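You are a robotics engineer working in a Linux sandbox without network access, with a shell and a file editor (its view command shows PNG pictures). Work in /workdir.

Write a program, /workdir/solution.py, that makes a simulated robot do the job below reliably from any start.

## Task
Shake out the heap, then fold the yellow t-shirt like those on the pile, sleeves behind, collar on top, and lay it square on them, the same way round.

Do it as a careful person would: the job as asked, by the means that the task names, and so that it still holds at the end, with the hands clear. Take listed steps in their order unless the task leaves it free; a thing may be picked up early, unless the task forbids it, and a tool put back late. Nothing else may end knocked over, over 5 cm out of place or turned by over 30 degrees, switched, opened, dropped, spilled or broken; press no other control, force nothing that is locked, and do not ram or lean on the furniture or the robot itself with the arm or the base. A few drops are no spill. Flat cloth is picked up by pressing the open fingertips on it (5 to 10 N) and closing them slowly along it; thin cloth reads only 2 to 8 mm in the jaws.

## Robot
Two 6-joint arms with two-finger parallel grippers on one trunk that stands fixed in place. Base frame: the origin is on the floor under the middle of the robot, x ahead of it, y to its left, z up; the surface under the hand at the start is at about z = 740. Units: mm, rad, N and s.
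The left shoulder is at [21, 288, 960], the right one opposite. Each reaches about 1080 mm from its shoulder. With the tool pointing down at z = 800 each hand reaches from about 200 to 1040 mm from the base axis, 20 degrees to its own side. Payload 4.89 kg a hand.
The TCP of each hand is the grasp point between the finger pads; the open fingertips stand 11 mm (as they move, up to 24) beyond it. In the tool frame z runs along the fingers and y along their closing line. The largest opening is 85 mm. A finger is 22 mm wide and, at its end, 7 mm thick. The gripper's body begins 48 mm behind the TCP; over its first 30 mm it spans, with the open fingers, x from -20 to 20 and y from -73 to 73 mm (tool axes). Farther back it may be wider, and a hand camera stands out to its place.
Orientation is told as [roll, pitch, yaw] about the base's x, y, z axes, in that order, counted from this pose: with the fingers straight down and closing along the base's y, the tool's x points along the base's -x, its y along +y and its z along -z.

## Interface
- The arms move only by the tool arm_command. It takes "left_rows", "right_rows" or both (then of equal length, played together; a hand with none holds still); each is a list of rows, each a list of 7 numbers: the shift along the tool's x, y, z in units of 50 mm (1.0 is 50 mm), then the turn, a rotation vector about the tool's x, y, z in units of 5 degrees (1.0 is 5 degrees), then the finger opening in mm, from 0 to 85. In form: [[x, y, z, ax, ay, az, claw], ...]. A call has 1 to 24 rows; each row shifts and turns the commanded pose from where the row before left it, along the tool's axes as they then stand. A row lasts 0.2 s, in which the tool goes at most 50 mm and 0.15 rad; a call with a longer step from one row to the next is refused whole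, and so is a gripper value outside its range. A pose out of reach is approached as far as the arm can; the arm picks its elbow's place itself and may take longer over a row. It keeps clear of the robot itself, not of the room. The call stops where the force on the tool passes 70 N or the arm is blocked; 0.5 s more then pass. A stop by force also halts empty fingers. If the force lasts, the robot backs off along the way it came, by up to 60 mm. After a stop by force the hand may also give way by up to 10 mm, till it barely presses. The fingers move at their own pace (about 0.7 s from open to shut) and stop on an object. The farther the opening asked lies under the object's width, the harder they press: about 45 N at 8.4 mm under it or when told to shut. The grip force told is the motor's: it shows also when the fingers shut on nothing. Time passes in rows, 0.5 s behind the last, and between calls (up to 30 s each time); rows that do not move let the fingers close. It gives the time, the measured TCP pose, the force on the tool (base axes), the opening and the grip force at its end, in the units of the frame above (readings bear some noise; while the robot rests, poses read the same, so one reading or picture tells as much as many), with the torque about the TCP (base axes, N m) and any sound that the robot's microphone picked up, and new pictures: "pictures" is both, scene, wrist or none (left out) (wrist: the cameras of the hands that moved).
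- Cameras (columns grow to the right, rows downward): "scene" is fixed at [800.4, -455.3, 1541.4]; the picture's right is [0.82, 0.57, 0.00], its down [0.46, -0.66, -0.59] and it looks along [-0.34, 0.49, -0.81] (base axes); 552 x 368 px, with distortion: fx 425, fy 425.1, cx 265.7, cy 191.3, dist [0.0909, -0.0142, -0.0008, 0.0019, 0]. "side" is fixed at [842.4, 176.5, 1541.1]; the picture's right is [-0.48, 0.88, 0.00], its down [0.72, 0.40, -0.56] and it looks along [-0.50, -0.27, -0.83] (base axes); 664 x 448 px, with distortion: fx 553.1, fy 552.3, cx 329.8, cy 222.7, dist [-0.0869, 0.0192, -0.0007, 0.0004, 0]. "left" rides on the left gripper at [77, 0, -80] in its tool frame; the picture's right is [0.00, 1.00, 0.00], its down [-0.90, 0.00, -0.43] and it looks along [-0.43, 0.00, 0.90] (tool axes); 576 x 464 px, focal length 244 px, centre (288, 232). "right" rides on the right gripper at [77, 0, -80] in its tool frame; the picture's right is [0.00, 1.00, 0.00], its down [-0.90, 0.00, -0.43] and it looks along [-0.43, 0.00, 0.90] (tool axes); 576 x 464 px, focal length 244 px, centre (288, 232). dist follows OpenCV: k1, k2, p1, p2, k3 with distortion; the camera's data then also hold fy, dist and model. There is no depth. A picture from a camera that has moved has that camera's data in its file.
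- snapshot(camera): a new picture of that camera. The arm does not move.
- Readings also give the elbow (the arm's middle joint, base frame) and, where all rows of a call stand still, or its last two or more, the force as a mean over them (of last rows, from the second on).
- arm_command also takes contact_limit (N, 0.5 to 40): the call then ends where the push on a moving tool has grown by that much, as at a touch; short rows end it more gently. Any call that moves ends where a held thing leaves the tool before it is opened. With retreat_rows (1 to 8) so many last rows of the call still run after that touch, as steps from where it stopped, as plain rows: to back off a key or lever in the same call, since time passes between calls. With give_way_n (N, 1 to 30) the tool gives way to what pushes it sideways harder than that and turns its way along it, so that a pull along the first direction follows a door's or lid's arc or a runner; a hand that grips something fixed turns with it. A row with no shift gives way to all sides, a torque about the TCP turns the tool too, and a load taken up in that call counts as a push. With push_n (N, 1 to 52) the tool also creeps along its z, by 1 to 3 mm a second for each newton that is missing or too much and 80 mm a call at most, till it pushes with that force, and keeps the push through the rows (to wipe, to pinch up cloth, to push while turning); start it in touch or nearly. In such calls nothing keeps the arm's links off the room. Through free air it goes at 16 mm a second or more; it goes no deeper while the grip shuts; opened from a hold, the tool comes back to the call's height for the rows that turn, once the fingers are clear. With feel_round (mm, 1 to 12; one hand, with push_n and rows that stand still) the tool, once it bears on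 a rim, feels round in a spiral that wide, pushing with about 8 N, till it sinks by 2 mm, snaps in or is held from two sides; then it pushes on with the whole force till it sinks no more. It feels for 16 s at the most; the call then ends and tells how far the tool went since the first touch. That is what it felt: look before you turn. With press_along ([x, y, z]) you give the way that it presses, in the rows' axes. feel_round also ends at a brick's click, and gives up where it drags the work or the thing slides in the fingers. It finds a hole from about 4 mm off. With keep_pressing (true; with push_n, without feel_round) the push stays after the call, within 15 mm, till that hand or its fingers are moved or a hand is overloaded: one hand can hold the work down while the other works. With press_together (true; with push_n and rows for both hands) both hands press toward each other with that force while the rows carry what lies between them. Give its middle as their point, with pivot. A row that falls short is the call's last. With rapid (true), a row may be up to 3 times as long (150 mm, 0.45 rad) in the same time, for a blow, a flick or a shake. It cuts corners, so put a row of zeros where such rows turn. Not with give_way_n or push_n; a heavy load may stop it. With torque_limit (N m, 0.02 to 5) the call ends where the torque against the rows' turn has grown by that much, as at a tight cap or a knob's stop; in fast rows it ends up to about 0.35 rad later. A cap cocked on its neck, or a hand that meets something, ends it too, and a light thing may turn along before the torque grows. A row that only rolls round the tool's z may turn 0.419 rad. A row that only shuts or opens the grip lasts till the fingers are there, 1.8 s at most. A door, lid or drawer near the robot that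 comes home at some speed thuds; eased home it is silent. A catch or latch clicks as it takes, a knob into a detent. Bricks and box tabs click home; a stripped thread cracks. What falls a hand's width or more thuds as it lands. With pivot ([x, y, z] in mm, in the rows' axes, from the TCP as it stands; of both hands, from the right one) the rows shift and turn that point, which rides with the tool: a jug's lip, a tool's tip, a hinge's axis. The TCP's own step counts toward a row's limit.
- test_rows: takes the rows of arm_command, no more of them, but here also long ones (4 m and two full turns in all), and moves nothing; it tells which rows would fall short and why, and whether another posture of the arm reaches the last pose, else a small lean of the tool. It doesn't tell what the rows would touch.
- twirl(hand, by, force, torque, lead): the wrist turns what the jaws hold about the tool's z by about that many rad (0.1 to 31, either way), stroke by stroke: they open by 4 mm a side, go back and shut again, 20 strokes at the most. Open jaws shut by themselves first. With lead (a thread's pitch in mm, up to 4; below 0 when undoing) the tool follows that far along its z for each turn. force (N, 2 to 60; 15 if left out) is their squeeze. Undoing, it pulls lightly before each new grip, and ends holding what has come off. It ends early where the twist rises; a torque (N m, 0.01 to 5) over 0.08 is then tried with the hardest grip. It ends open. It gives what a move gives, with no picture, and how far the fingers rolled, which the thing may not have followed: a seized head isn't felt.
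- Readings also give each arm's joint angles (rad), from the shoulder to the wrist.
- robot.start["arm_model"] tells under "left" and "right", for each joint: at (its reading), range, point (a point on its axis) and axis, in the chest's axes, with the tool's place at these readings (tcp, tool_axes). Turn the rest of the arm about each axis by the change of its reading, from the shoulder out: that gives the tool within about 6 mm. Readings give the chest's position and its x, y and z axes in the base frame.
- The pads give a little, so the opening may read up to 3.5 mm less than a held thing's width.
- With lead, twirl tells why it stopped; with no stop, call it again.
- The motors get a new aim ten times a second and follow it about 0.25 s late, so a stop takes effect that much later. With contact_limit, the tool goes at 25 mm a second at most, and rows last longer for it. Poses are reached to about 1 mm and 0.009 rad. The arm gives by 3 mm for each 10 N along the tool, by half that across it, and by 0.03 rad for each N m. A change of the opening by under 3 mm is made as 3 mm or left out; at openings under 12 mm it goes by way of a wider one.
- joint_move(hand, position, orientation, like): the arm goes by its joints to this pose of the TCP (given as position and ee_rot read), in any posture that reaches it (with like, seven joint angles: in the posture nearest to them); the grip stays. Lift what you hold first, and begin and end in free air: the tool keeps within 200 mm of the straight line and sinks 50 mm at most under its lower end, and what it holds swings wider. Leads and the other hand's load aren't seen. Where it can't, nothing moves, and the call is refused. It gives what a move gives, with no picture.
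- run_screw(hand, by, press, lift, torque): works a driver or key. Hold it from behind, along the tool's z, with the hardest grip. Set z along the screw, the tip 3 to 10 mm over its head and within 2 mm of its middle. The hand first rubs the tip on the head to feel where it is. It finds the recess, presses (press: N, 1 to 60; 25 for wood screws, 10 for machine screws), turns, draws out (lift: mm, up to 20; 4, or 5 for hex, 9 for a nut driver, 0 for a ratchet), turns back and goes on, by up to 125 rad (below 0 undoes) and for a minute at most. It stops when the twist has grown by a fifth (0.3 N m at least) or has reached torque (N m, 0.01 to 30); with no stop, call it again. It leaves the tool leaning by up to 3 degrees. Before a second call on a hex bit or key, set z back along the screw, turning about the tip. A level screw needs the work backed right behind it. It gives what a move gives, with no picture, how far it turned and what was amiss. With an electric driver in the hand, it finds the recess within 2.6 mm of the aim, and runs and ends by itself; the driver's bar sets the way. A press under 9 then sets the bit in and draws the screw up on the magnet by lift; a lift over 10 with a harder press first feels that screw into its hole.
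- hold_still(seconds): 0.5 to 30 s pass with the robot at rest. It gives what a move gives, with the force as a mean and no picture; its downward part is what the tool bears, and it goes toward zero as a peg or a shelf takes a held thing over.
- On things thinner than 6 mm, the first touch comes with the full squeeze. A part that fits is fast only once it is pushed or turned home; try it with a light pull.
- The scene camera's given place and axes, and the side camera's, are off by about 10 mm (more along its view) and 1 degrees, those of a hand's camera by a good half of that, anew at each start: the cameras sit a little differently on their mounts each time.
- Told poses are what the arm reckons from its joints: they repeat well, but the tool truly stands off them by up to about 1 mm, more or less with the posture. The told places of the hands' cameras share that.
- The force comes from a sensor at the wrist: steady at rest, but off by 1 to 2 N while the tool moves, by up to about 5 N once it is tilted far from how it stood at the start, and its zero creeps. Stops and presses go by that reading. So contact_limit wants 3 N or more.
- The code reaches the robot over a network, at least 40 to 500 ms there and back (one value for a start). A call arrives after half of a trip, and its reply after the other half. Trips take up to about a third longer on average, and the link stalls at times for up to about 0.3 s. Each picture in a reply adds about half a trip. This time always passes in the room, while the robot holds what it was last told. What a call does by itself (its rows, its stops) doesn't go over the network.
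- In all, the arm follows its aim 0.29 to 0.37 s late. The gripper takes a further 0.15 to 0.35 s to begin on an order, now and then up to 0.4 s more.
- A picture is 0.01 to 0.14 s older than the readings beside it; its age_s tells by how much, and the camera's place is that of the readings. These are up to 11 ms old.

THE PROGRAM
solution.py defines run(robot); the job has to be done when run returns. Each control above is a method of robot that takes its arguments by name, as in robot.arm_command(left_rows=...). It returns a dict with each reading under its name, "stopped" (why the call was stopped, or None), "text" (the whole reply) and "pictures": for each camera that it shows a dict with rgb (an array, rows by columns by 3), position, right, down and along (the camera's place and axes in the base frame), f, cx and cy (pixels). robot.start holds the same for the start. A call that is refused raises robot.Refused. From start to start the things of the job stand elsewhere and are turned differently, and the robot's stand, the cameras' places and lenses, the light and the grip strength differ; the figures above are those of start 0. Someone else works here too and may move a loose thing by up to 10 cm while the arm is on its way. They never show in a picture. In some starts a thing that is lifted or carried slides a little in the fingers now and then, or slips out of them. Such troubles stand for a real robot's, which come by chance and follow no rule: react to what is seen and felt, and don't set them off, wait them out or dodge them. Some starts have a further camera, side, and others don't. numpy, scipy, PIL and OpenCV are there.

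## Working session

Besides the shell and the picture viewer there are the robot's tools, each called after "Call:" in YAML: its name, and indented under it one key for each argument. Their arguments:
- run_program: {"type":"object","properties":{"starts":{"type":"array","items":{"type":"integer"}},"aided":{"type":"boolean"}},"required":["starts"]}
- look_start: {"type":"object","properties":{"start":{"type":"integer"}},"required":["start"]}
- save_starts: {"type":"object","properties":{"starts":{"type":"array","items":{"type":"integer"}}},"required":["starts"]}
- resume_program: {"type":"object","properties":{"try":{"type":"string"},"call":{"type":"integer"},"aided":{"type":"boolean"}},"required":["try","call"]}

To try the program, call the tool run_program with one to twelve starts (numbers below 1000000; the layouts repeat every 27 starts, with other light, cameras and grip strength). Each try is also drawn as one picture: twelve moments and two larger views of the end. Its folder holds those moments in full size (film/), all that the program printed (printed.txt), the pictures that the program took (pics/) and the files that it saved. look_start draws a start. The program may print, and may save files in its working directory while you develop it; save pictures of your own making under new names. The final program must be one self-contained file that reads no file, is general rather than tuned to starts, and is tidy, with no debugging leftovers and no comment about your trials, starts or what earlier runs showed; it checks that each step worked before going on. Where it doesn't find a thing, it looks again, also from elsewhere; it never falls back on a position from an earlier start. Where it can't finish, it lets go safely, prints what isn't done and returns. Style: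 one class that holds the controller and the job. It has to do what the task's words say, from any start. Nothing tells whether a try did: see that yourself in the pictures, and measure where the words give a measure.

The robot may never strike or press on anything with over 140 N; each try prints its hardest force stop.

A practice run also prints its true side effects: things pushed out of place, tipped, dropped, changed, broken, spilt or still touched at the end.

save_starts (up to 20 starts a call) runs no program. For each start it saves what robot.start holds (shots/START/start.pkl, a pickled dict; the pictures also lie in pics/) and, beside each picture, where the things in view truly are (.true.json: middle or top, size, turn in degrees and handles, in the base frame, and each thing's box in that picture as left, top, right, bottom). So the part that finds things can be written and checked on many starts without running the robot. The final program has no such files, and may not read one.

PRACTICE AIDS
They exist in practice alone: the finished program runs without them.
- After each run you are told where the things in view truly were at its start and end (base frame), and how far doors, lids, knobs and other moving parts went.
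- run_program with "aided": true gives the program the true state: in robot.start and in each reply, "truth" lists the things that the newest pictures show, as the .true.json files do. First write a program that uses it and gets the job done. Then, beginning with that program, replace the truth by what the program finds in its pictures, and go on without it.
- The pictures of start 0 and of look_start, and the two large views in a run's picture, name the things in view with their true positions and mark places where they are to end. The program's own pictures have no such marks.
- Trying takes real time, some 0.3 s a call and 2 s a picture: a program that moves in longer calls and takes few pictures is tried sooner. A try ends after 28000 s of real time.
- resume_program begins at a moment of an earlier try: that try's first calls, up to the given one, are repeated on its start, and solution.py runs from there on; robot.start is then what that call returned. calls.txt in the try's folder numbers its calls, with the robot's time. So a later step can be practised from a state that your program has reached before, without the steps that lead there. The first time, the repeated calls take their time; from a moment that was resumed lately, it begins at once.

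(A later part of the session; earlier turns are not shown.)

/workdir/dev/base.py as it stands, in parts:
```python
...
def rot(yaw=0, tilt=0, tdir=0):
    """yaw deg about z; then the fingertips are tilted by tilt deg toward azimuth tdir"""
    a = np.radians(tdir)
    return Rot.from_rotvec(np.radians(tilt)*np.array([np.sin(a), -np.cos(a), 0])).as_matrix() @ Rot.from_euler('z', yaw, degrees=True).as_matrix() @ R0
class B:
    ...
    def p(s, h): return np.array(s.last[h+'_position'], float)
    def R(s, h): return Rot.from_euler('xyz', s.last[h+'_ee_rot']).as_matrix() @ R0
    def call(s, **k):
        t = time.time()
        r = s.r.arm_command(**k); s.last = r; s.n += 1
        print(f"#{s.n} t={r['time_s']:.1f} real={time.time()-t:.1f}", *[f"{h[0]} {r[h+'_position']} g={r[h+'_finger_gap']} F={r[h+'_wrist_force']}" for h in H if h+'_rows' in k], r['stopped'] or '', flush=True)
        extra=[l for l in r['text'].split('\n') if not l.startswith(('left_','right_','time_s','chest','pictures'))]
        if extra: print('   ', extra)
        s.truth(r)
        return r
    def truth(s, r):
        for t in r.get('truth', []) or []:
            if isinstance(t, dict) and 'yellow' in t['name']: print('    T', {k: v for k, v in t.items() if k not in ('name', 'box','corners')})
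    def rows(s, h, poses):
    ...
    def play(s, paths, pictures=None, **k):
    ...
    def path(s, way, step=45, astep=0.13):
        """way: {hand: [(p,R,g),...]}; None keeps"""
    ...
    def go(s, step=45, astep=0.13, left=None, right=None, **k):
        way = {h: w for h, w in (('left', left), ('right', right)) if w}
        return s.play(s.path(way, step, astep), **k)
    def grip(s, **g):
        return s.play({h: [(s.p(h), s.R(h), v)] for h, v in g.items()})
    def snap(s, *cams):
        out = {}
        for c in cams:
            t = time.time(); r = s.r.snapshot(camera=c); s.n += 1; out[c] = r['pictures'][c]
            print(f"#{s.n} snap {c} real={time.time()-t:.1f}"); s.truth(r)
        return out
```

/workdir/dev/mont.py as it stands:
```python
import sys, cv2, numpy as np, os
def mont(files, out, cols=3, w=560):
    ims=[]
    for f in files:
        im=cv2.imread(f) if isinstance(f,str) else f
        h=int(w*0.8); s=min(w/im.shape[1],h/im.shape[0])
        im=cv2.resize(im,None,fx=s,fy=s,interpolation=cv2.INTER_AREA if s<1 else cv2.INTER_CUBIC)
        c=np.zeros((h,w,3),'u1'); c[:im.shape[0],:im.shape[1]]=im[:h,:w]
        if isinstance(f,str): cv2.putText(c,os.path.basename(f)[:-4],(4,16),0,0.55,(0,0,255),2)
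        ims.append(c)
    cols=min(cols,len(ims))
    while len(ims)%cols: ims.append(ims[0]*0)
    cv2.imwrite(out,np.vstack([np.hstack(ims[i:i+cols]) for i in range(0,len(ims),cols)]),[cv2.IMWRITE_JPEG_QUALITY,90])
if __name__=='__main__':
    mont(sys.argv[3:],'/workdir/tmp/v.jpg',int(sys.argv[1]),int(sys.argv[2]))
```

View /workdir/tmp/v.jpg

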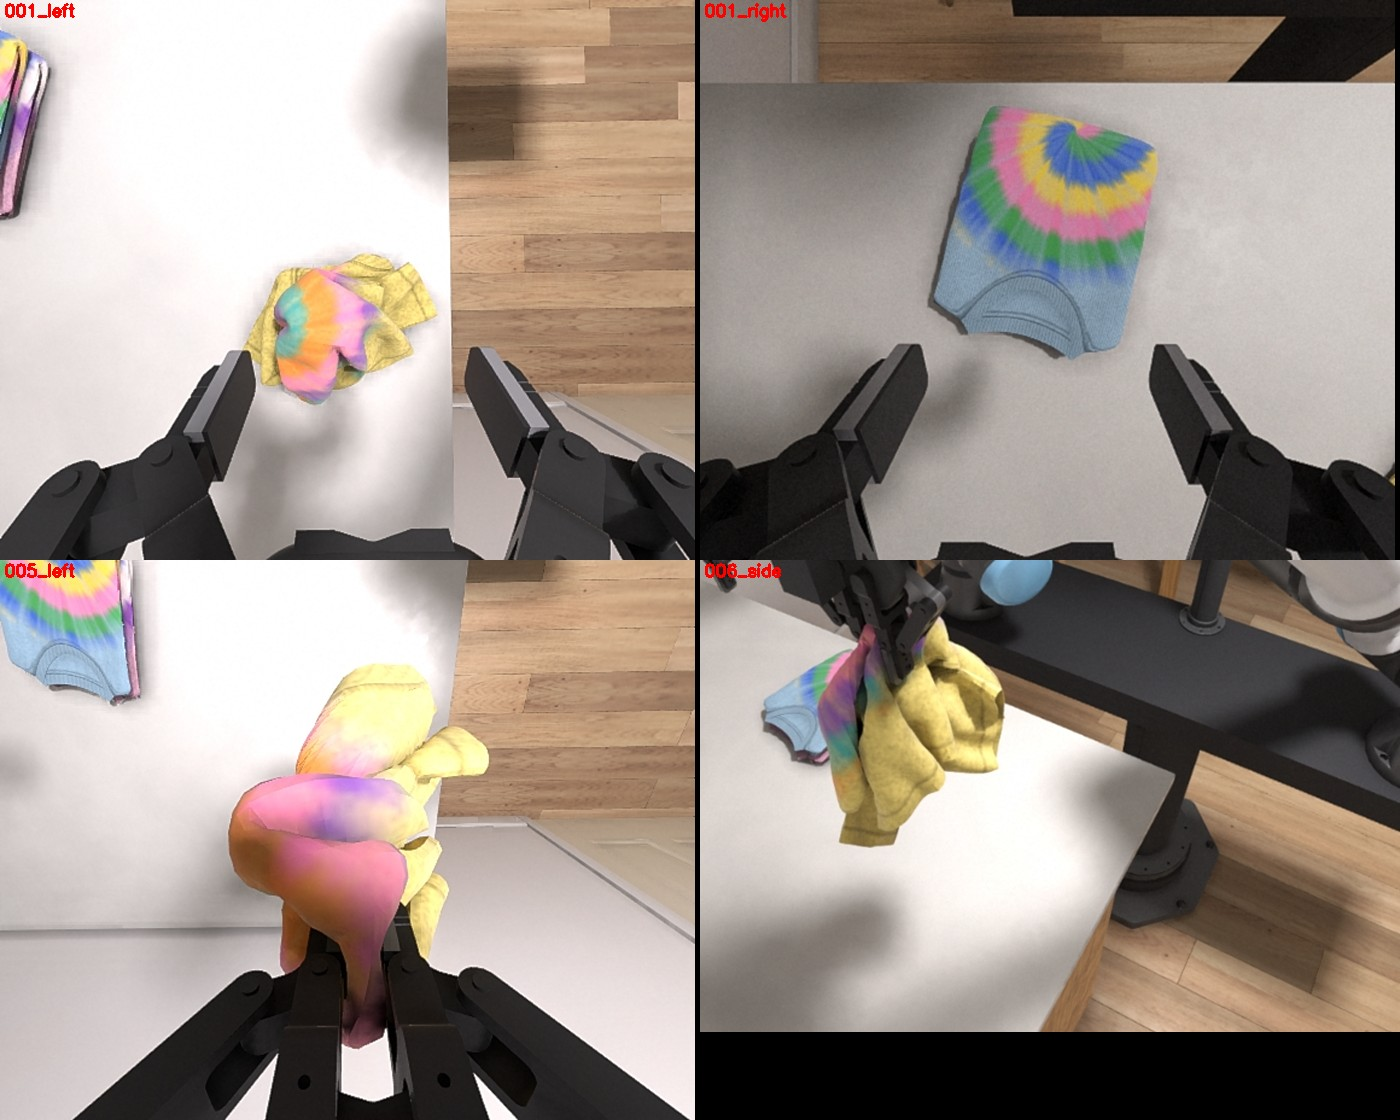

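```bash
cd /workdir; cat >> dev/base.py <<'E'
def tip(g):
    return 24-57*(1-np.sqrt(1-(max(g/2-5,0)/57)**2))*0.93
def tee(r):
    return [t for t in r['truth'] if 'yellow' in t['name']][0]
def wrap(a, lo=-90, per=180): return (a-lo) % per+lo
def az(v): return np.degrees(np.arctan2(v[1], v[0]))
def V(*a): return np.array(a, float)
def P3(p, z): return np.array([p[0], p[1], z], float)
E
cat > dev/e2.py <<'E'
def run(robot):
    b = B(robot); t = tee(robot.start)
    c = V(*t['centre'][:2]); s = sorted([V(*q[:2]) for q in t['own_corners'][2:]], key=lambda q: -q[1])
    G = {}; Y = {}
    for h, q in zip(H, s):
        d = (c-q)/np.linalg.norm(c-q); G[h] = q+12*d; Y[h] = wrap(az(d)-90)
    print(G, Y)
    g = 45
    b.go(**{h: [(P3(G[h], 900), rot(Y[h]), g), (P3(G[h], 740+tip(g)+12),)] for h in H}, pictures='wrist')
    b.play({h: [(b.p(h), b.R(h), g)]*5 for h in H}, push_n=7)
    b.play({h: [(b.p(h), b.R(h), x) for x in (36, 28, 20, 13, 0, 0, 0)] for h in H}, push_n=7, pictures='wrist')
    m = V(600, -200)
    b.go(**{h: [(P3(G[h], 900),), (P3(m+sg*V(0, 200), 1230), rot(0))] for h, sg in zip(H, (1, -1))}, pictures='both')
    for w in (225, 250):
        b.go(**{h: [(P3(m+sg*V(0, w), 1230),), (None,), (None,)] for h, sg in zip(H, (1, -1))})
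    b.snap('side')
E
cat dev/base.py dev/e2.py > solution.py
```

```text
(no output)
```

Call:
run_program:
  starts: [0,1,12]
  aided: true

```text
start 0: the program ran to its end; ended at 22 s after 7 calls; force stops 0; side effects: tee is still touched; picture: runs/005_start0/film.png
truly, at the start (base frame, mm): yellow tie-dyed t-shirt middle [654.0, -61.0, 774.0], its own corners (two of the hem, then the upper outer ends) [[732.0, -80.0, 742.0], [661.0, -67.0, 741.0], [642.0, 48.0, 741.0], [680.0, -151.0, 741.0]], the middle of its top edge [580.0, -8.0, 748.0], 20% lying open; folded blue t-shirt middle [402.0, -516.0, 771.0], turned -105.0 degrees; folded pink t-shirt middle [407.0, -520.0, 750.0], turned -106.0 degrees
truly, at the end (base frame, mm): yellow tie-dyed t-shirt middle [582.0, 28.0, 954.0], its own corners (two of the hem, then the upper outer ends) [[572.0, -21.0, 742.0], [528.0, 87.0, 901.0], [601.0, 51.0, 1209.0], [572.0, 21.0, 752.0]], the middle of its top edge [657.0, 34.0, 984.0], 9% lying open
': [[733.0, -80.0, 742.0], [661.0, -63.0, 741.0], [646.0, 45.0, 741.0], [680.0, -151.0, 741.0]], 'lies_open': 0.2, 'neck': [578.0, -7.0, 749.0]}
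#3 t=14.1 real=95.4 l [643.6, 35.5, 766.3] g=3.2 F=[0.5, -1.4, 6.4] r [676.6, -139.1, 770.9] g=4.8 F=[-1.1, 1.6, 6.8] 
    ["left joints allow a turn about the tool's z of: [3.491, -2.443]", "right joints allow a turn about the tool's z of: [2.967, -2.967]"]
    T {'centre': [658.0, -69.0, 764.0], 'top_z': 819.0, 'own_corners': [[738.0, -80.0, 742.0], [665.0, -62.0, 742.0], [644.0, 36.0, 745.0], [679.0, -163.0, 741.0]], 'lies_open': 0.21, 'neck': [575.0, -12.0, 750.0]}
#4 t=18.1 real=43.4 l [601.2, -0.7, 1227.2] g=3.2 F=[0.0, -4.6, -0.2] r [600.2, -397.7, 1227.4] g=4.8 F=[-0.5, 4.6, -0.4] 
    ["left joints allow a turn about the tool's z of: [3.491, -2.443]", "right joints allow a turn about the tool's z of: [3.142, -2.793]"]
    T {'centre': [606.0, -230.0, 1122.0], 'top_z': 1228.0, 'own_corners': [[616.0, -375.0, 931.0], [612.0, -81.0, 932.0], [602.0, -1.0, 1206.0], [605.0, -421.0, 1137.0]], 'lies_open': 0.17, 'neck': [602.0, -219.0, 1122.0]}
#5 t=19.9 real=15.6 l [600.2, 26.2, 1229.8] g=3.2 F=[0.1, 0.3, -0.4] r [600.1, -425.5, 1230.9] g=0.0 F=[0.0, 0.8, -0.2] stopped in row 3 (right hand): the held thing left the tool; the commanded pose is now the measured one
    ["left joints allow a turn about the tool's z of: [3.491, -2.618]", "right joints allow a turn about the tool's z of: [3.316, -2.793]", 'stopped in row 3 (right hand): the held thing left the tool; the commanded pose is now the measured one']
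    T {'centre': [582.0, 136.0, 989.0], 'top_z': 1231.0, 'own_corners': [[583.0, 289.0, 821.0], [677.0, 161.0, 944.0], [601.0, 27.0, 1209.0], [562.0, 202.0, 791.0]], 'lies_open': 0.18, 'neck': [578.0, 162.0, 1037.0]}
#6 t=21.4 real=11.8 l [599.9, 50.3, 1230.0] g=3.2 F=[0.2, -0.2, -0.6] r [600.1, -449.9, 1229.8] g=0.0 F=[0.0, 0.6, 0.1] 
    ["left joints allow a turn about the tool's z of: [3.316, -2.618]", "right joints allow a turn about the tool's z of: [3.316, -2.618]"]
    T {'centre': [584.0, 85.0, 956.0], 'top_z': 1229.0, 'own_corners': [[565.0, 109.0, 732.0], [580.0, 165.0, 919.0], [601.0, 51.0, 1209.0], [584.0, 125.0, 756.0]], 'lies_open': 0.1, 'neck': [652.0, 43.0, 983.0]}
#7 snap side real=3.7
    T {'centre': [582.0, 29.0, 954.0], 'top_z': 1229.0, 'own_corners': [[561.0, 16.0, 742.0], [557.0, 91.0, 899.0], [601.0, 51.0, 1209.0], [570.0, 37.0, 749.0]], 'lies_open': 0.09, 'neck': [657.0, 10.0, 987.0]}

start 1: the program ran to its end; ended at 21 s after 7 calls; force stops 1, the hardest at 70 N; side effects: tee is still touched; picture: runs/005_start1/film.png
truly, at the start (base frame, mm): yellow tie-dyed t-shirt middle [622.0, -39.0, 774.0], its own corners (two of the hem, then the upper outer ends) [[698.0, -13.0, 742.0], [631.0, -40.0, 741.0], [553.0, 46.0, 741.0], [692.0, -101.0, 741.0]], the middle of its top edge [531.0, -35.0, 748.0], 20% lying open
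truly, at the end (base frame, mm): yellow tie-dyed t-shirt middle [580.0, 23.0, 960.0], its own corners (two of the hem, then the upper outer ends) [[654.0, 45.0, 742.0], [656.0, 73.0, 901.0], [606.0, 48.0, 1205.0], [571.0, -38.0, 765.0]], the middle of its top edge [604.0, 51.0, 975.0], 13% lying open
2.9 l [560.6, 36.7, 766.4] g=3.6 F=[0.1, -0.4, 5.8] r [683.6, -92.5, 770.9] g=3.6 F=[-0.2, 0.1, 7.5] 
    ["left joints allow a turn about the tool's z of: [4.189, -1.92]", "right joints allow a turn about the tool's z of: [3.491, -2.443]"]
    T {'centre': [630.0, -44.0, 764.0], 'top_z': 819.0, 'own_corners': [[703.0, -10.0, 742.0], [633.0, -36.0, 742.0], [566.0, 41.0, 741.0], [699.0, -111.0, 741.0]], 'lies_open': 0.21, 'neck': [530.0, -39.0, 750.0]}
#4 t=17.4 real=41.4 l [602.3, -1.3, 1227.4] g=3.6 F=[-0.6, -4.2, -0.4] r [598.8, -396.7, 1229.6] g=3.6 F=[0.9, 4.0, 0.1] 
    ["left joints allow a turn about the tool's z of: [3.491, -2.443]", "right joints allow a turn about the tool's z of: [3.142, -2.793]"]
    T {'centre': [606.0, -230.0, 1126.0], 'top_z': 1225.0, 'own_corners': [[619.0, -376.0, 942.0], [614.0, -85.0, 936.0], [608.0, -1.0, 1202.0], [600.0, -419.0, 1141.0]], 'lies_open': 0.18, 'neck': [601.0, -221.0, 1125.0]}
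#5 t=19.2 real=14.3 l [599.3, 20.1, 1230.9] g=4.1 F=[-1.0, -19.6, 0.5] r [600.2, -420.1, 1230.8] g=3.6 F=[1.0, 20.4, 0.9] 
    ["left joints allow a turn about the tool's z of: [3.491, -2.618]", "right joints allow a turn about the tool's z of: [3.316, -2.793]"]
    T {'centre': [608.0, -231.0, 1141.0], 'top_z': 1230.0, 'own_corners': [[626.0, -365.0, 954.0], [628.0, -88.0, 964.0], [605.0, 20.0, 1206.0], [602.0, -435.0, 1141.0]], 'lies_open': 0.2, 'neck': [611.0, -217.0, 1150.0]}
#6 t=20.7 real=22.5 l [600.1, 48.4, 1229.9] g=3.6 F=[-0.4, 0.8, 0.5] r [599.3, -446.8, 1230.4] g=0.0 F=[-0.4, 0.1, 0.8] stopped in row 3 (right hand): the force on the tool passed its limit at 70 N (the readings are from after the stop); the commanded pose is now the measured one
    ["left joints allow a turn about the tool's z of: [3.316, -2.618]", "right joints allow a turn about the tool's z of: [3.316, -2.618]", 'stops so far: 1, the hardest at 70 N', 'stopped in row 3 (right hand): the force on the tool passed its limit at 70 N (the readings are from after the stop); the commanded pose is now the measured one']
    T {'centre': [590.0, 98.0, 980.0], 'top_z': 1225.0, 'own_corners': [[614.0, 289.0, 865.0], [616.0, 242.0, 982.0], [606.0, 48.0, 1205.0], [508.0, 105.0, 788.0]], 'lies_open': 0.2, 'neck': [622.0, 102.0, 992.0]}
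#7 snap side real=3.5
    T {'centre': [581.0, 72.0, 962.0], 'top_z': 1225.0, 'own_corners': [[641.0, 198.0, 758.0], [641.0, 161.0, 922.0], [606.0, 48.0, 1205.0], [523.0, 51.0, 754.0]], 'lies_open': 0.13, 'neck': [604.0, 93.0, 980.0]}

start 12: the program ran to its end; ended at 20 s after 7 calls; force stops 1, the hardest at 70 N; side effects: tee is still touched; picture: runs/005_start12/film.png
truly, at the start (base frame, mm): yellow tie-dyed t-shirt middle [577.0, -72.0, 774.0], its own corners (two of the hem, then the upper outer ends) [[657.0, -79.0, 742.0], [585.0, -77.0, 741.0], [547.0, 33.0, 741.0], [617.0, -157.0, 741.0]], the middle of its top edge [495.0, -32.0, 748.0], 20% lying open; folded blue t-shirt middle [418.0, -598.0, 771.0], turned -79.0 degrees; folded pink t-shirt middle [426.0, -590.0, 750.0], turned -80.0 degrees
truly, at the end (base frame, mm): yellow tie-dyed t-shirt middle [578.0, 25.0, 958.0], its own corners (two of the hem, then the upper outer ends) [[610.0, -25.0, 742.0], [539.0, -40.0, 911.0], [598.0, 51.0, 1208.0], [546.0, 6.0, 757.0]], the middle of its top edge [638.0, 41.0, 979.0], 9% lying open
=[-1.4, -0.5, 6.6] r [612.5, -146.1, 770.6] g=5.0 F=[0.0, 0.1, 7.0] 
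    ["left joints allow a turn about the tool's z of: [3.665, -2.269]", "right joints allow a turn about the tool's z of: [3.142, -2.793]"]
    T {'centre': [582.0, -80.0, 764.0], 'top_z': 820.0, 'own_corners': [[663.0, -77.0, 742.0], [589.0, -73.0, 742.0], [550.0, 22.0, 744.0], [618.0, -169.0, 741.0]], 'lies_open': 0.21, 'neck': [493.0, -35.0, 750.0]}
#4 t=17.2 real=37.8 l [598.2, -3.5, 1226.8] g=4.0 F=[-0.2, -4.0, -0.6] r [599.0, -397.1, 1228.5] g=4.3 F=[0.3, 3.7, -0.7] 
    ["left joints allow a turn about the tool's z of: [3.491, -2.443]", "right joints allow a turn about the tool's z of: [3.142, -2.793]"]
    T {'centre': [603.0, -230.0, 1122.0], 'top_z': 1224.0, 'own_corners': [[624.0, -379.0, 933.0], [619.0, -83.0, 933.0], [598.0, -3.0, 1204.0], [602.0, -416.0, 1137.0]], 'lies_open': 0.17, 'neck': [600.0, -220.0, 1118.0]}
#5 t=18.7 real=15.1 l [600.8, 14.1, 1227.4] g=4.0 F=[1.4, -1.3, -2.6] r [603.4, -409.2, 1234.3] g=0.0 F=[1.2, -1.3, -1.6] stopped in row 3 (right hand): the force on the tool passed its limit at 70 N (the readings are from after the stop); the commanded pose is now the measured one
    ["left joints allow a turn about the tool's z of: [3.491, -2.618]", "right joints allow a turn about the tool's z of: [3.316, -2.793]", 'stops so far: 1, the hardest at 70 N', 'stopped in row 3 (right hand): the force on the tool passed its limit at 70 N (the readings are from after the stop); the commanded pose is now the measured one']
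    T {'centre': [588.0, 100.0, 972.0], 'top_z': 1223.0, 'own_corners': [[629.0, 238.0, 792.0], [715.0, 135.0, 945.0], [600.0, 15.0, 1205.0], [549.0, 179.0, 792.0]], 'lies_open': 0.19, 'neck': [594.0, 136.0, 1010.0]}
#6 t=20.1 real=11.1 l [598.1, 51.3, 1231.2] g=4.0 F=[0.0, -0.1, -0.7] r [598.8, -447.6, 1231.9] g=0.0 F=[0.2, -0.5, -0.4] 
    ["left joints allow a turn about the tool's z of: [3.316, -2.618]", "right joints allow a turn about the tool's z of: [3.316, -2.618]", 'stops so far: 1, the hardest at 70 N']
    T {'centre': [587.0, 86.0, 960.0], 'top_z': 1227.0, 'own_corners': [[609.0, 96.0, 734.0], [538.0, 37.0, 900.0], [598.0, 51.0, 1208.0], [566.0, 131.0, 763.0]], 'lies_open': 0.1, 'neck': [639.0, 71.0, 981.0]}
#7 snap side real=2.2
    T {'centre': [583.0, 55.0, 957.0], 'top_z': 1227.0, 'own_corners': [[605.0, 75.0, 742.0], [537.0, 0.0, 903.0], [598.0, 51.0, 1208.0], [558.0, 64.0, 755.0]], 'lies_open': 0.08, 'neck': [642.0, 58.0, 980.0]}
```

```bash
cd /workdir; ls -l --time-style=full-iso runs/*/printed.txt runs/*/solution.py runs/*/pics/000_left.png
```

```text
-rw-r--r-- 1 agent agent 297280 1970-01-01 00:00:00.000000000 +0000 runs/002_start1/pics/000_left.png
-rw-r--r-- 1 agent agent 325024 1970-01-01 00:00:00.000000000 +0000 runs/004_start0/pics/000_left.png
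-rw-r--r-- 1 agent agent   2099 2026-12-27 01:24:57.274350799 +0000 runs/004_start0/printed.txt
-rw-r--r-- 1 agent agent   4154 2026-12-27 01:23:22.983787858 +0000 runs/004_start0/solution.py
-rw-r--r-- 1 agent agent 325024 1970-01-01 00:00:00.000000000 +0000 runs/005_start0/pics/000_left.png
-rw-r--r-- 1 agent agent   3478 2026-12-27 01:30:52.170367766 +0000 runs/005_start0/printed.txt
-rw-r--r-- 1 agent agent   4948 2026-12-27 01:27:32.584198011 +0000 runs/005_start0/solution.py
-rw-r--r-- 1 agent agent 314048 1970-01-01 00:00:00.000000000 +0000 runs/005_start1/pics/000_left.png
-rw-r--r-- 1 agent agent   3631 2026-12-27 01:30:56.878367991 +0000 runs/005_start1/printed.txt
-rw-r--r-- 1 agent agent   4948 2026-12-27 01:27:33.661100986 +0000 runs/005_start1/solution.py
-rw-r--r-- 1 agent agent 286758 1970-01-01 00:00:00.000000000 +0000 runs/005_start12/pics/000_left.png
-rw-r--r-- 1 agent agent   3675 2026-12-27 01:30:36.930367037 +0000 runs/005_start12/printed.txt
-rw-r--r-- 1 agent agent   4948 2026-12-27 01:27:33.393307877 +0000 runs/005_start12/solution.py
```

```bash
cd /workdir/runs/005_start0; head -20 printed.txt | grep '^#'; ls pics/*.png; cd pics; python3 /workdir/dev/mont.py 3 520 $(ls *.png | grep -v ^000)
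```

```text
#1 t=2.9 real=10.3 l [643.9, 36.1, 773.1] g=45.2 F=[0.4, 0.5, -0.1] r [676.9, -139.7, 774.0] g=45.2 F=[-0.2, -0.1, 1.4] 
#2 t=5.2 real=18.4 l [643.8, 35.2, 763.3] g=45.6 F=[-1.4, -0.2, 7.4] r [676.9, -139.7, 770.3] g=45.6 F=[-1.3, -0.6, 5.0] 
#3 t=14.1 real=95.4 l [643.6, 35.5, 766.3] g=3.2 F=[0.5, -1.4, 6.4] r [676.6, -139.1, 770.9] g=4.8 F=[-1.1, 1.6, 6.8] 
#4 t=18.1 real=43.4 l [601.2, -0.7, 1227.2] g=3.2 F=[0.0, -4.6, -0.2] r [600.2, -397.7, 1227.4] g=4.8 F=[-0.5, 4.6, -0.4] 
#5 t=19.9 real=15.6 l [600.2, 26.2, 1229.8] g=3.2 F=[0.1, 0.3, -0.4] r [600.1, -425.5, 1230.9] g=0.0 F=[0.0, 0.8, -0.2] stopped in row 3 (right hand): the held thing left the tool; the commanded pose is now the measured one
#6 t=21.4 real=11.8 l [599.9, 50.3, 1230.0] g=3.2 F=[0.2, -0.2, -0.6] r [600.1, -449.9, 1229.8] g=0.0 F=[0.0, 0.6, 0.1] 
#7 snap side real=3.7
pics/000_left.png
pics/000_right.png
pics/000_scene.png
pics/000_side.png
pics/001_left.png
pics/001_right.png
pics/004_left.png
pics/004_right.png
pics/006_left.png
pics/006_right.png
pics/006_scene.png
pics/009_side.png
```

View /workdir/tmp/v.jpg

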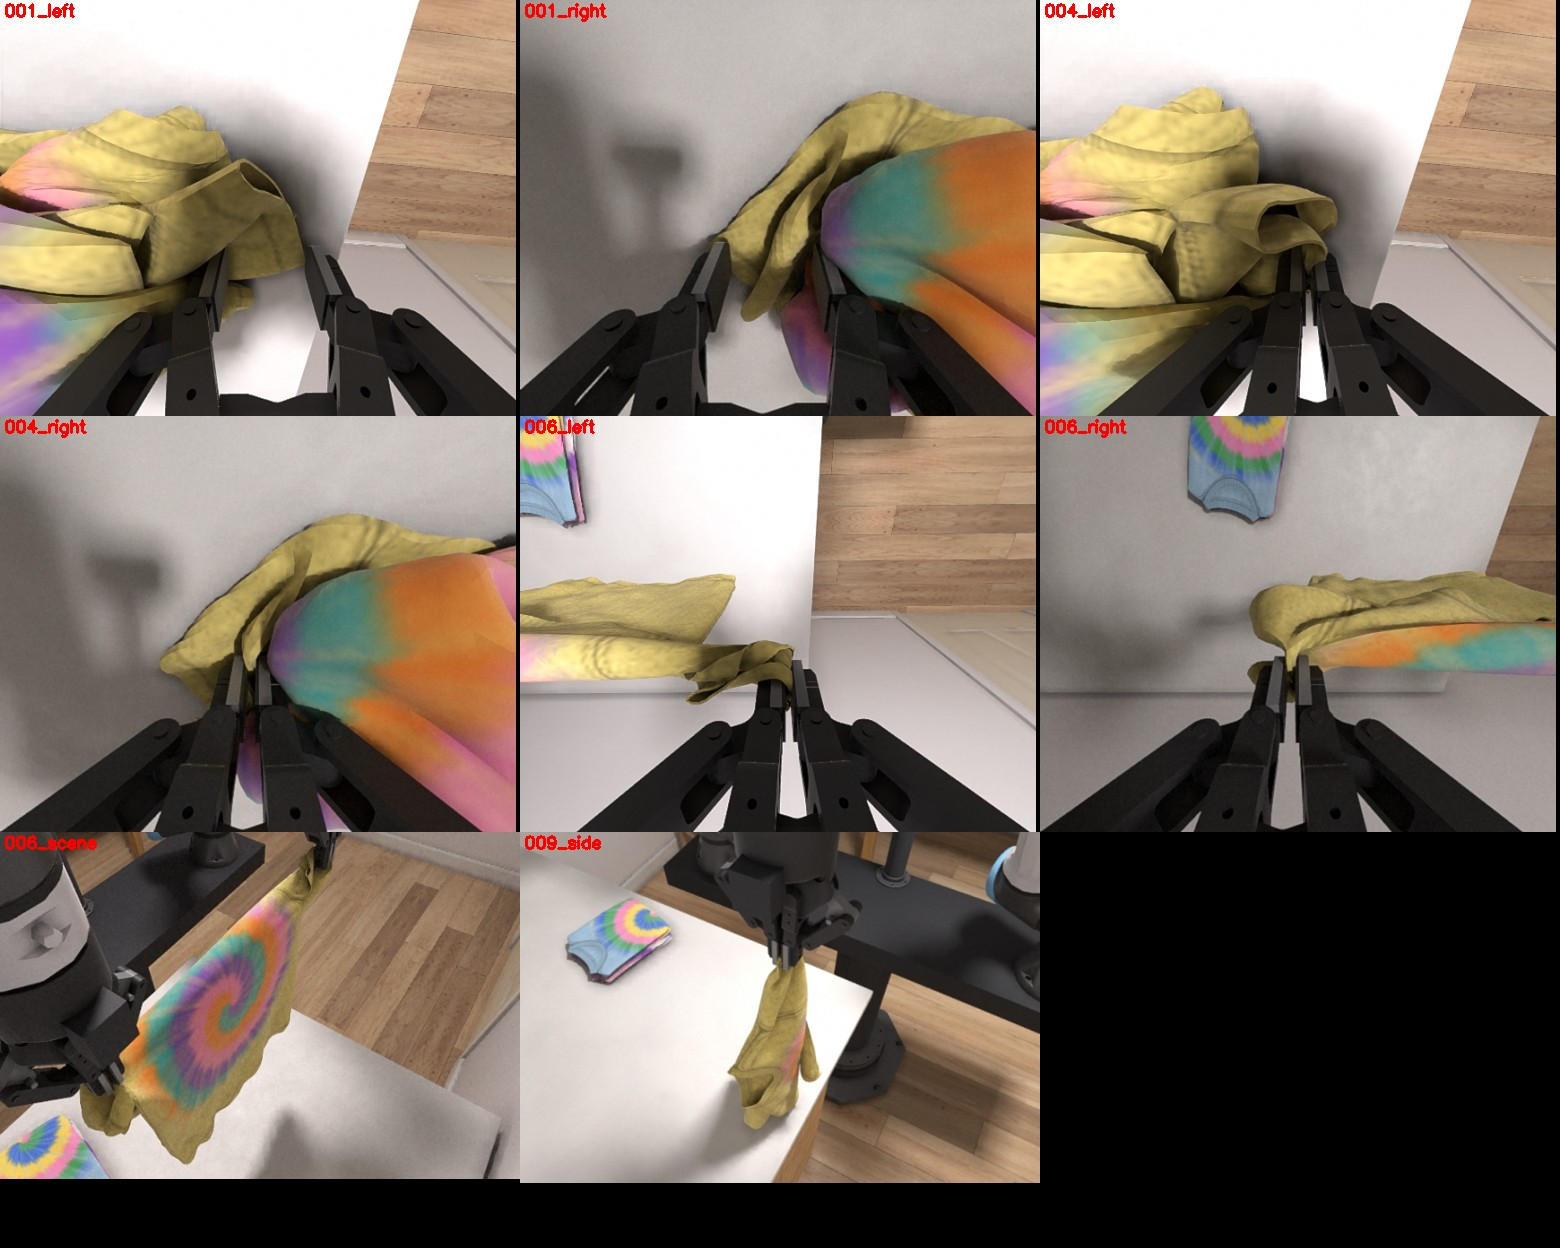

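```bash
cd /workdir; python3 - <<'E'
s=open('dev/base.py').read()
s=s.replace("""extra=[l for l in r['text'].split('\\n') if not l.startswith(('left_','right_','time_s','chest','pictures'))]""","""extra=[l for l in r['text'].split('\\n') if not l.startswith(('left','right','time_s','chest','pictures','stopped')) or 'reach' in l]""")
s=s.replace("""print('    T', {k: v for k, v in t.items() if k not in ('name', 'box','corners')})""","""print('    T', np.array(t['own_corners']+[t['neck']]).astype(int).tolist(), t['top_z'], t['lies_open'], file=s.f, flush=True)""")
s=s.replace("s.n = 0\n","s.n = 0; s.f = open('log.txt','w')\n")
s=s.replace("r['stopped'] or '', flush=True)","r['stopped'] or '', flush=True, file=s.f)").replace("print('   ', extra)","print('   ', extra, file=s.f)").replace('real={time.time()-t:.1f}"); s.truth','real={time.time()-t:.1f}", file=s.f); s.truth')
s+='''
def startno():
    import os,re
    return int(re.search(r'start(\\d+)', os.getcwd()).group(1))
def unit(v): return v/np.linalg.norm(v)
def pinch(b, G, Rs, g=40, hover=860, steps=(0,), push=7, pictures=None):
    b.go(**{h: [(P3(G[h], hover), Rs[h], g), (P3(G[h], 740+tip(g)+6),)] for h in G})
    b.play({h: [(b.p(h), b.R(h), x) for x in (g, g, g, *steps)] for h in G}, push_n=push, pictures=pictures)
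def stretch(b, more=200, limit=3):
    d = unit(b.p('left')-b.p('right'))
    return b.go(step=5, **{h: [(b.p(h)+sg*d*min(more/2,115),)] for h, sg in zip(H, (1, -1))}, contact_limit=limit)
def both(b, offs, **k):
    return b.play({h: [(b.p(h)+V(*o), b.R(h), b.g[h]) for o in offs] for h in H}, **k)
'''
open('dev/base.py','w').write(s)
E
cat > dev/e3.py <<'E'
def run(robot):
    b = B(robot); t = tee(robot.start); k = startno()//27
    c = V(*t['centre'][:2]); s = sorted([V(*q[:2]) for q in t['own_corners'][2:]], key=lambda q: -q[1])
    G = {}; Y = {}
    for h, q in zip(H, s):
        d = unit(c-q); G[h] = q+[10,-4,2][k%3]*d; Y[h] = rot(wrap(az(d)-90))
    pinch(b, G, Y, 40, 900, steps=[(0,),(20,0)][k//3%2])
    m = V(780, -150)
    b.go(**{h: [(P3(G[h], 900),), (P3(m+sg*V(0, 150), 1150), rot(0))] for h, sg in zip(H, (1, -1))})
    stretch(b)
    both(b, [(-80,0,40),(-80,0,40),(0,0,-30),(0,0,-30),(-80,0,40),(-80,0,40),(0,0,-30),(0,0,-30),(0,0,0)], rapid=True, pictures='scene')
    w = (b.p('left')-b.p('right'))[1]/2
    b.go(**{h: [(P3(V(420,m[1]+sg*w), 790),), (P3(V(400,m[1]+sg*w), 772),)] for h, sg in zip(H, (1, -1))})
    b.grip(left=50, right=50)
    r = b.go(left=[(b.p('left')+V(0,0,100),), ([600,-30,1130], rot(0,10,180), 85)], right=[(b.p('right')+V(0,0,100),), ([600,-300,1130], rot(0,10,180), 85)], pictures='both')
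    t = tee(r); s = sorted([V(*q[:2]) for q in t['own_corners'][:2]], key=lambda q: -q[1]); c = V(*t['centre'][:2])
    for h, q in zip(H, s):
        d = unit(c-q); G[h] = q+[15,8][k%2]*d; Y[h] = rot(wrap(az(d)-90))
    pinch(b, G, Y, 40, 860, steps=[(0,),(20,0)][k//3%2], pictures='wrist')
    m = V(760, -150)
    b.go(**{h: [(P3(G[h], 900),), (P3(m+sg*V(0, 120), 1190), rot(0))] for h, sg in zip(H, (1, -1))})
    stretch(b, 100)
    both(b, [(-80,0,40),(-80,0,40),(0,0,-30),(0,0,-30),(-80,0,40),(-80,0,40),(0,0,-30),(0,0,-30),(0,0,0)], rapid=True, pictures='scene')
    w = (b.p('left')-b.p('right'))[1]/2
    b.go(**{h: [(P3(V(380,m[1]+sg*w), 800),), (P3(V(330,m[1]+sg*w), 772),)] for h, sg in zip(H, (1, -1))})
    b.grip(left=50, right=50)
    r = b.go(left=[(b.p('left')+V(0,0,100),), ([600,-30,1130], rot(0,10,180), 85)], right=[(b.p('right')+V(0,0,100),), ([600,-300,1130], rot(0,10,180), 85)], pictures='both')
E
cat dev/base.py dev/e3.py > solution.py
```

```text
(no output)
```

Call:
run_program:
  starts: [0,27,54,81,108,135,162,189]
  aided: true

```text
start 0: the program ran to its end; ended at 52 s after 16 calls; force stops 0; side effects: none; picture: runs/006_start0/film.png
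truly, at the start (base frame, mm): yellow tie-dyed t-shirt middle [654.0, -61.0, 774.0], its own corners (two of the hem, then the upper outer ends) [[732.0, -80.0, 742.0], [661.0, -67.0, 741.0], [642.0, 48.0, 741.0], [680.0, -151.0, 741.0]], the middle of its top edge [580.0, -8.0, 748.0], 20% lying open; folded blue t-shirt middle [402.0, -516.0, 771.0], turned -105.0 degrees; folded pink t-shirt middle [407.0, -520.0, 750.0], turned -106.0 degrees
truly, at the end (base frame, mm): yellow tie-dyed t-shirt middle [505.0, -142.0, 745.0], its own corners (two of the hem, then the upper outer ends) [[335.0, -307.0, 761.0], [347.0, -8.0, 747.0], [609.0, 80.0, 758.0], [621.0, -285.0, 766.0]], the middle of its top edge [697.0, -124.0, 746.0], 81% lying open

start 27: the program ran to its end; ended at 48 s after 16 calls; force stops 0; side effects: none; picture: runs/006_start27/film.png
truly, at the start (base frame, mm): yellow tie-dyed t-shirt middle [654.0, -61.0, 774.0], its own corners (two of the hem, then the upper outer ends) [[732.0, -81.0, 742.0], [661.0, -67.0, 741.0], [642.0, 48.0, 741.0], [680.0, -151.0, 741.0]], the middle of its top edge [580.0, -9.0, 748.0], 20% lying open; folded blue t-shirt middle [402.0, -517.0, 771.0], turned -105.0 degrees; folded pink t-shirt middle [407.0, -520.0, 750.0], turned -106.0 degrees
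truly, at the end (base frame, mm): yellow tie-dyed t-shirt middle [525.0, -134.0, 746.0], its own corners (two of the hem, then the upper outer ends) [[342.0, -291.0, 757.0], [343.0, -2.0, 764.0], [631.0, 76.0, 761.0], [648.0, -270.0, 756.0]], the middle of its top edge [722.0, -125.0, 745.0], 84% lying open

start 54: the program ran to its end; ended at 46 s after 16 calls; force stops 0; side effects: none; picture: runs/006_start54/film.png
truly, at the start (base frame, mm): yellow tie-dyed t-shirt middle [654.0, -61.0, 774.0], its own corners (two of the hem, then the upper outer ends) [[732.0, -81.0, 742.0], [661.0, -67.0, 741.0], [642.0, 48.0, 741.0], [680.0, -151.0, 741.0]], the middle of its top edge [580.0, -9.0, 748.0], 20% lying open; folded blue t-shirt middle [402.0, -517.0, 771.0], turned -105.0 degrees; folded pink t-shirt middle [407.0, -520.0, 750.0], turned -106.0 degrees
truly, at the end (base frame, mm): yellow tie-dyed t-shirt middle [507.0, -118.0, 746.0], its own corners (two of the hem, then the upper outer ends) [[337.0, -286.0, 769.0], [340.0, -5.0, 755.0], [608.0, 44.0, 767.0], [619.0, -287.0, 752.0]], the middle of its top edge [697.0, -80.0, 745.0], 77% lying open

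start 81: the program ran to its end; ended at 52 s after 16 calls; force stops 0; side effects: none; picture: runs/006_start81/film.png
truly, at the start (base frame, mm): yellow tie-dyed t-shirt middle [654.0, -61.0, 774.0], its own corners (two of the hem, then the upper outer ends) [[732.0, -81.0, 742.0], [661.0, -67.0, 741.0], [642.0, 48.0, 741.0], [680.0, -151.0, 741.0]], the middle of its top edge [580.0, -9.0, 748.0], 20% lying open; folded blue t-shirt middle [402.0, -517.0, 771.0], turned -105.0 degrees; folded pink t-shirt middle [407.0, -520.0, 750.0], turned -106.0 degrees
truly, at the end (base frame, mm): yellow tie-dyed t-shirt middle [514.0, -150.0, 745.0], its own corners (two of the hem, then the upper outer ends) [[332.0, -313.0, 764.0], [342.0, -12.0, 753.0], [620.0, 72.0, 747.0], [625.0, -318.0, 765.0]], the middle of its top edge [710.0, -131.0, 744.0], 83% lying open

start 108: the program ran to its end; ended at 55 s after 16 calls; force stops 0; side effects: none; picture: runs/006_start108/film.png
truly, at the start (base frame, mm): yellow tie-dyed t-shirt middle [654.0, -61.0, 774.0], its own corners (two of the hem, then the upper outer ends) [[732.0, -80.0, 742.0], [661.0, -67.0, 741.0], [642.0, 48.0, 741.0], [680.0, -151.0, 741.0]], the middle of its top edge [580.0, -8.0, 748.0], 20% lying open; folded blue t-shirt middle [402.0, -516.0, 771.0], turned -105.0 degrees; folded pink t-shirt middle [407.0, -520.0, 750.0], turned -106.0 degrees
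truly, at the end (base frame, mm): yellow tie-dyed t-shirt middle [503.0, -116.0, 745.0], its own corners (two of the hem, then the upper outer ends) [[325.0, -291.0, 764.0], [346.0, -7.0, 746.0], [558.0, 123.0, 737.0], [638.0, -315.0, 751.0]], the middle of its top edge [692.0, -71.0, 742.0], 84% lying open

start 135: the program ran to its end; ended at 53 s after 16 calls; force stops 0; side effects: none; picture: runs/006_start135/film.png
truly, at the start (base frame, mm): yellow tie-dyed t-shirt middle [654.0, -61.0, 774.0], its own corners (two of the hem, then the upper outer ends) [[732.0, -80.0, 742.0], [661.0, -67.0, 741.0], [642.0, 48.0, 741.0], [680.0, -151.0, 741.0]], the middle of its top edge [580.0, -8.0, 748.0], 20% lying open; folded blue t-shirt middle [402.0, -516.0, 771.0], turned -105.0 degrees; folded pink t-shirt middle [407.0, -520.0, 750.0], turned -106.0 degrees
truly, at the end (base frame, mm): yellow tie-dyed t-shirt middle [505.0, -122.0, 746.0], its own corners (two of the hem, then the upper outer ends) [[342.0, -293.0, 759.0], [338.0, 1.0, 747.0], [603.0, 78.0, 753.0], [623.0, -297.0, 759.0]], the middle of its top edge [694.0, -84.0, 748.0], 79% lying open

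start 162: the program ran to its end; ended at 53 s after 16 calls; force stops 0; side effects: none; picture: runs/006_start162/film.png
truly, at the start (base frame, mm): yellow tie-dyed t-shirt middle [654.0, -61.0, 774.0], its own corners (two of the hem, then the upper outer ends) [[732.0, -80.0, 742.0], [661.0, -67.0, 741.0], [642.0, 48.0, 741.0], [680.0, -151.0, 741.0]], the middle of its top edge [580.0, -8.0, 748.0], 20% lying open; folded blue t-shirt middle [402.0, -516.0, 771.0], turned -105.0 degrees; folded pink t-shirt middle [407.0, -520.0, 750.0], turned -106.0 degrees
truly, at the end (base frame, mm): yellow tie-dyed t-shirt middle [500.0, -132.0, 745.0], its own corners (two of the hem, then the upper outer ends) [[345.0, -302.0, 752.0], [334.0, -5.0, 746.0], [571.0, 102.0, 755.0], [642.0, -277.0, 753.0]], the middle of its top edge [694.0, -117.0, 743.0], 82% lying open

start 189: the program ran to its end; ended at 46 s after 16 calls; force stops 0; side effects: none; picture: runs/006_start189/film.png
truly, at the start (base frame, mm): yellow tie-dyed t-shirt middle [654.0, -61.0, 774.0], its own corners (two of the hem, then the upper outer ends) [[732.0, -81.0, 742.0], [661.0, -67.0, 741.0], [642.0, 48.0, 741.0], [680.0, -151.0, 741.0]], the middle of its top edge [580.0, -9.0, 748.0], 20% lying open; folded blue t-shirt middle [402.0, -517.0, 771.0], turned -105.0 degrees; folded pink t-shirt middle [407.0, -520.0, 750.0], turned -106.0 degrees
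truly, at the end (base frame, mm): yellow tie-dyed t-shirt middle [506.0, -115.0, 745.0], its own corners (two of the hem, then the upper outer ends) [[340.0, -296.0, 760.0], [349.0, 3.0, 746.0], [582.0, 113.0, 748.0], [632.0, -305.0, 751.0]], the middle of its top edge [697.0, -74.0, 746.0], 83% lying open
```

```bash
cd /workdir; cat runs/006_start27/log.txt
```

```text
#1 t=2.7 real=8.6 l [641.1, 51.5, 768.6] g=40.1 F=[-0.4, -0.3, -0.5] r [681.1, -154.4, 768.5] g=40.1 F=[0.4, -0.4, 2.0] 
    T [[732, -81, 742], [661, -66, 741], [642, 48, 741], [679, -150, 741], [580, -9, 748]] 845.0 0.2
#2 t=9.0 real=98.5 l [642.1, 51.4, 766.2] g=2.5 F=[-0.3, -1.3, 5.8] r [681.5, -154.5, 768.9] g=6.5 F=[0.4, 1.5, 8.4] 
    T [[732, -81, 742], [661, -66, 741], [637, 51, 741], [681, -155, 740], [579, -7, 748]] 842.0 0.2
#3 t=11.8 real=39.6 l [767.9, 5.5, 1123.2] g=2.5 F=[-0.1, -0.3, -0.6] r [781.0, -300.7, 1146.7] g=6.1 F=[-0.3, 0.5, -0.3] 
    ['left hand out of reach, approached as far as the arm can: row 10 (row 10: joint 3 at its end (1 is at the shoulder); short by 27.0 mm and 0.017 rad)']
    T [[790, -288, 864], [749, -124, 891], [763, 6, 1098], [780, -301, 1117], [709, -174, 973]] 1135.0 0.23
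#4 t=15.1 real=47.8 l [765.1, 61.2, 1117.9] g=2.5 F=[-0.3, -2.9, -0.3] r [783.5, -356.5, 1151.6] g=4.8 F=[-0.3, 2.8, -0.2] stopped in row 13 (right hand): the force on the tool changed by as much as was asked; the commanded pose now lies on the row's line, as far along as the tool got
    T [[805, -354, 866], [778, -63, 832], [761, 62, 1092], [783, -357, 1122], [761, -175, 1008]] 1139.0 0.18
#5 t=17.6 real=35.2 l [764.6, 61.4, 1118.4] g=2.5 F=[-0.3, -2.6, -0.7] r [782.3, -356.2, 1152.4] g=5.1 F=[-0.2, 2.6, -0.9] 
    T [[848, -350, 870], [806, -59, 834], [760, 62, 1093], [782, -356, 1123], [760, -176, 1007]] 1140.0 0.26
#6 t=20.9 real=48.4 l [399.9, 60.3, 772.5] g=2.5 F=[-0.3, -2.6, -0.5] r [400.6, -359.7, 772.5] g=4.8 F=[2.0, 1.8, 4.8] 
    T [[667, -334, 742], [659, -22, 745], [396, 60, 747], [400, -360, 743], [484, -173, 744]] 771.0 0.67
#7 t=23.6 real=39.3 l [400.2, 60.2, 772.3] g=49.6 F=[-0.3, -0.1, -0.3] r [400.5, -358.8, 773.5] g=50.0 F=[1.0, -0.4, 0.5] 
    T [[668, -335, 742], [654, -20, 744], [389, 42, 741], [399, -353, 754], [490, -178, 744]] 775.0 0.66
#8 t=26.5 real=22.5 l [600.2, -30.8, 1129.0] g=85.1 F=[-0.3, -0.3, -0.8] r [602.5, -299.0, 1126.1] g=84.7 F=[-0.9, 0.2, 0.8] 
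    T [[668, -335, 742], [654, -20, 744], [389, 42, 741], [398, -362, 755], [490, -178, 744]] 770.0 0.67
#9 t=29.5 real=6.0 l [647.7, -24.9, 768.4] g=39.5 F=[-0.6, 0.0, -0.2] r [660.9, -330.7, 768.7] g=40.5 F=[-0.1, 0.2, 0.2] 
    T [[668, -335, 742], [654, -20, 744], [389, 42, 741], [398, -362, 755], [490, -178, 744]] 770.0 0.67
#10 t=31.6 real=22.9 l [647.5, -25.7, 766.1] g=2.9 F=[-1.4, -2.7, 7.4] r [660.8, -330.4, 766.3] g=2.1 F=[0.2, 2.5, 7.2] 
    T [[662, -330, 743], [648, -25, 744], [387, 47, 741], [398, -362, 755], [500, -178, 743]] 770.0 0.68
#11 t=34.5 real=42.4 l [739.1, -31.6, 1131.0] g=2.9 F=[-0.3, -0.2, -0.8] r [748.5, -277.2, 1149.7] g=2.1 F=[0.3, -0.3, 0.0] 
    ['left hand out of reach, approached as far as the arm can: row 10 (row 10: joint 3 at its end (1 is at the shoulder); short by 19.0 mm and 0.052 rad)']
    T [[749, -277, 1126], [739, -31, 1109], [801, 8, 784], [775, -310, 794], [691, -157, 742]] 1134.0 0.22
#12 t=36.8 real=28.5 l [737.6, -3.1, 1128.9] g=2.9 F=[-0.3, -1.3, -0.6] r [749.9, -305.0, 1152.7] g=2.1 F=[-0.2, 0.6, -0.1] stopped in row 9 (right hand): the force on the tool changed by as much as was asked; the commanded pose now lies on the row's line, as far along as the tool got
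    T [[750, -305, 1129], [737, -2, 1106], [743, 16, 762], [770, -303, 795], [692, -158, 742]] 1137.0 0.19
#13 t=39.3 real=27.9 l [737.2, -3.1, 1129.3] g=2.9 F=[-0.4, -1.5, -1.0] r [749.8, -305.7, 1152.2] g=2.1 F=[0.1, 1.8, -1.1] 
    T [[750, -306, 1129], [737, -2, 1107], [726, 19, 762], [781, -309, 795], [761, -149, 746]] 1137.0 0.18
#14 t=42.8 real=32.2 l [328.8, 0.6, 773.2] g=2.9 F=[-0.3, -1.0, 0.2] r [329.4, -298.9, 773.3] g=2.1 F=[0.4, 0.3, 0.4] 
    T [[330, -300, 750], [329, 1, 751], [631, 76, 762], [650, -270, 756], [723, -124, 745]] 771.0 0.83
#15 t=44.5 real=10.8 l [328.7, 0.6, 773.1] g=50.0 F=[-0.3, -0.2, -0.2] r [329.5, -298.9, 773.5] g=50.0 F=[0.2, -0.5, 0.2] 
    T [[342, -285, 756], [343, -3, 764], [631, 76, 761], [648, -270, 756], [722, -125, 745]] 770.0 0.84
#16 t=47.7 real=13.6 l [599.8, -29.8, 1129.3] g=84.7 F=[0.4, -0.4, -0.7] r [600.4, -301.6, 1128.5] g=85.1 F=[-0.9, 0.7, 0.0] 
    T [[342, -291, 757], [343, -2, 764], [631, 76, 761], [648, -270, 756], [722, -125, 745]] 770.0 0.84
```

```bash
cd /workdir; cat > dev/view.py <<'E'
import sys, json, glob, os, numpy as np, cv2
sys.path.insert(0,'/workdir/dev')
from mont import mont
def load(f):
    p={k:(np.array(v) if isinstance(v,list) else v) for k,v in json.load(open(f[:-4]+'.json')).items()}
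    p['rgb']=cv2.imread(f)[:,:,::-1].copy(); return p
def project(p, P):
    d=P-p['position']; x=d@p['right']; y=d@p['down']; z=d@p['along']
    zz=np.maximum(z,1e-3); x=x/zz; y=y/zz
    r2=x*x+y*y; ok=z>1
    if 'dist' in p:
        k1,k2,p1,p2,k3=p['dist']; k=1+k1*r2+k2*r2*r2+k3*r2**3; ok&=r2<1.5
        x,y=x*k+2*p1*x*y+p2*(r2+2*x*x), y*k+p1*(r2+2*y*y)+2*p2*x*y
    return x*p['f']+p['cx'], y*p.get('fy',p['f'])+p['cy'], ok
def ortho(p,c,half=330,res=1.25,z=743):
    xs=np.arange(c[0]+half,c[0]-half,-res); ys=np.arange(c[1]+half,c[1]-half,-res)
    X,Y=np.meshgrid(xs,ys,indexing='ij'); u,v,ok=project(p,np.dstack([X,Y,0*X+z]))
    im=cv2.remap(p['rgb'],u.astype('f4'),v.astype('f4'),cv2.INTER_CUBIC); im[~ok]=0
    return im[:,:,::-1].copy()
def label(im,t):
    cv2.putText(im,t,(4,18),0,0.6,(0,0,255),2); return im
E
python3 - <<'E'
import sys; sys.path.insert(0,'dev')
from view import *
ims=[]
for r in sorted(glob.glob('runs/006_*'),key=lambda s:int(s.split('start')[1])):
    fs=sorted(glob.glob(r+'/pics/*_left.png'))
    for f in (fs[1],fs[-1]): ims.append(label(ortho(load(f),(560,-150)),r[9:]))
mont(ims,'tmp/v.jpg',4,480)
E
```

```text
(no output)
```

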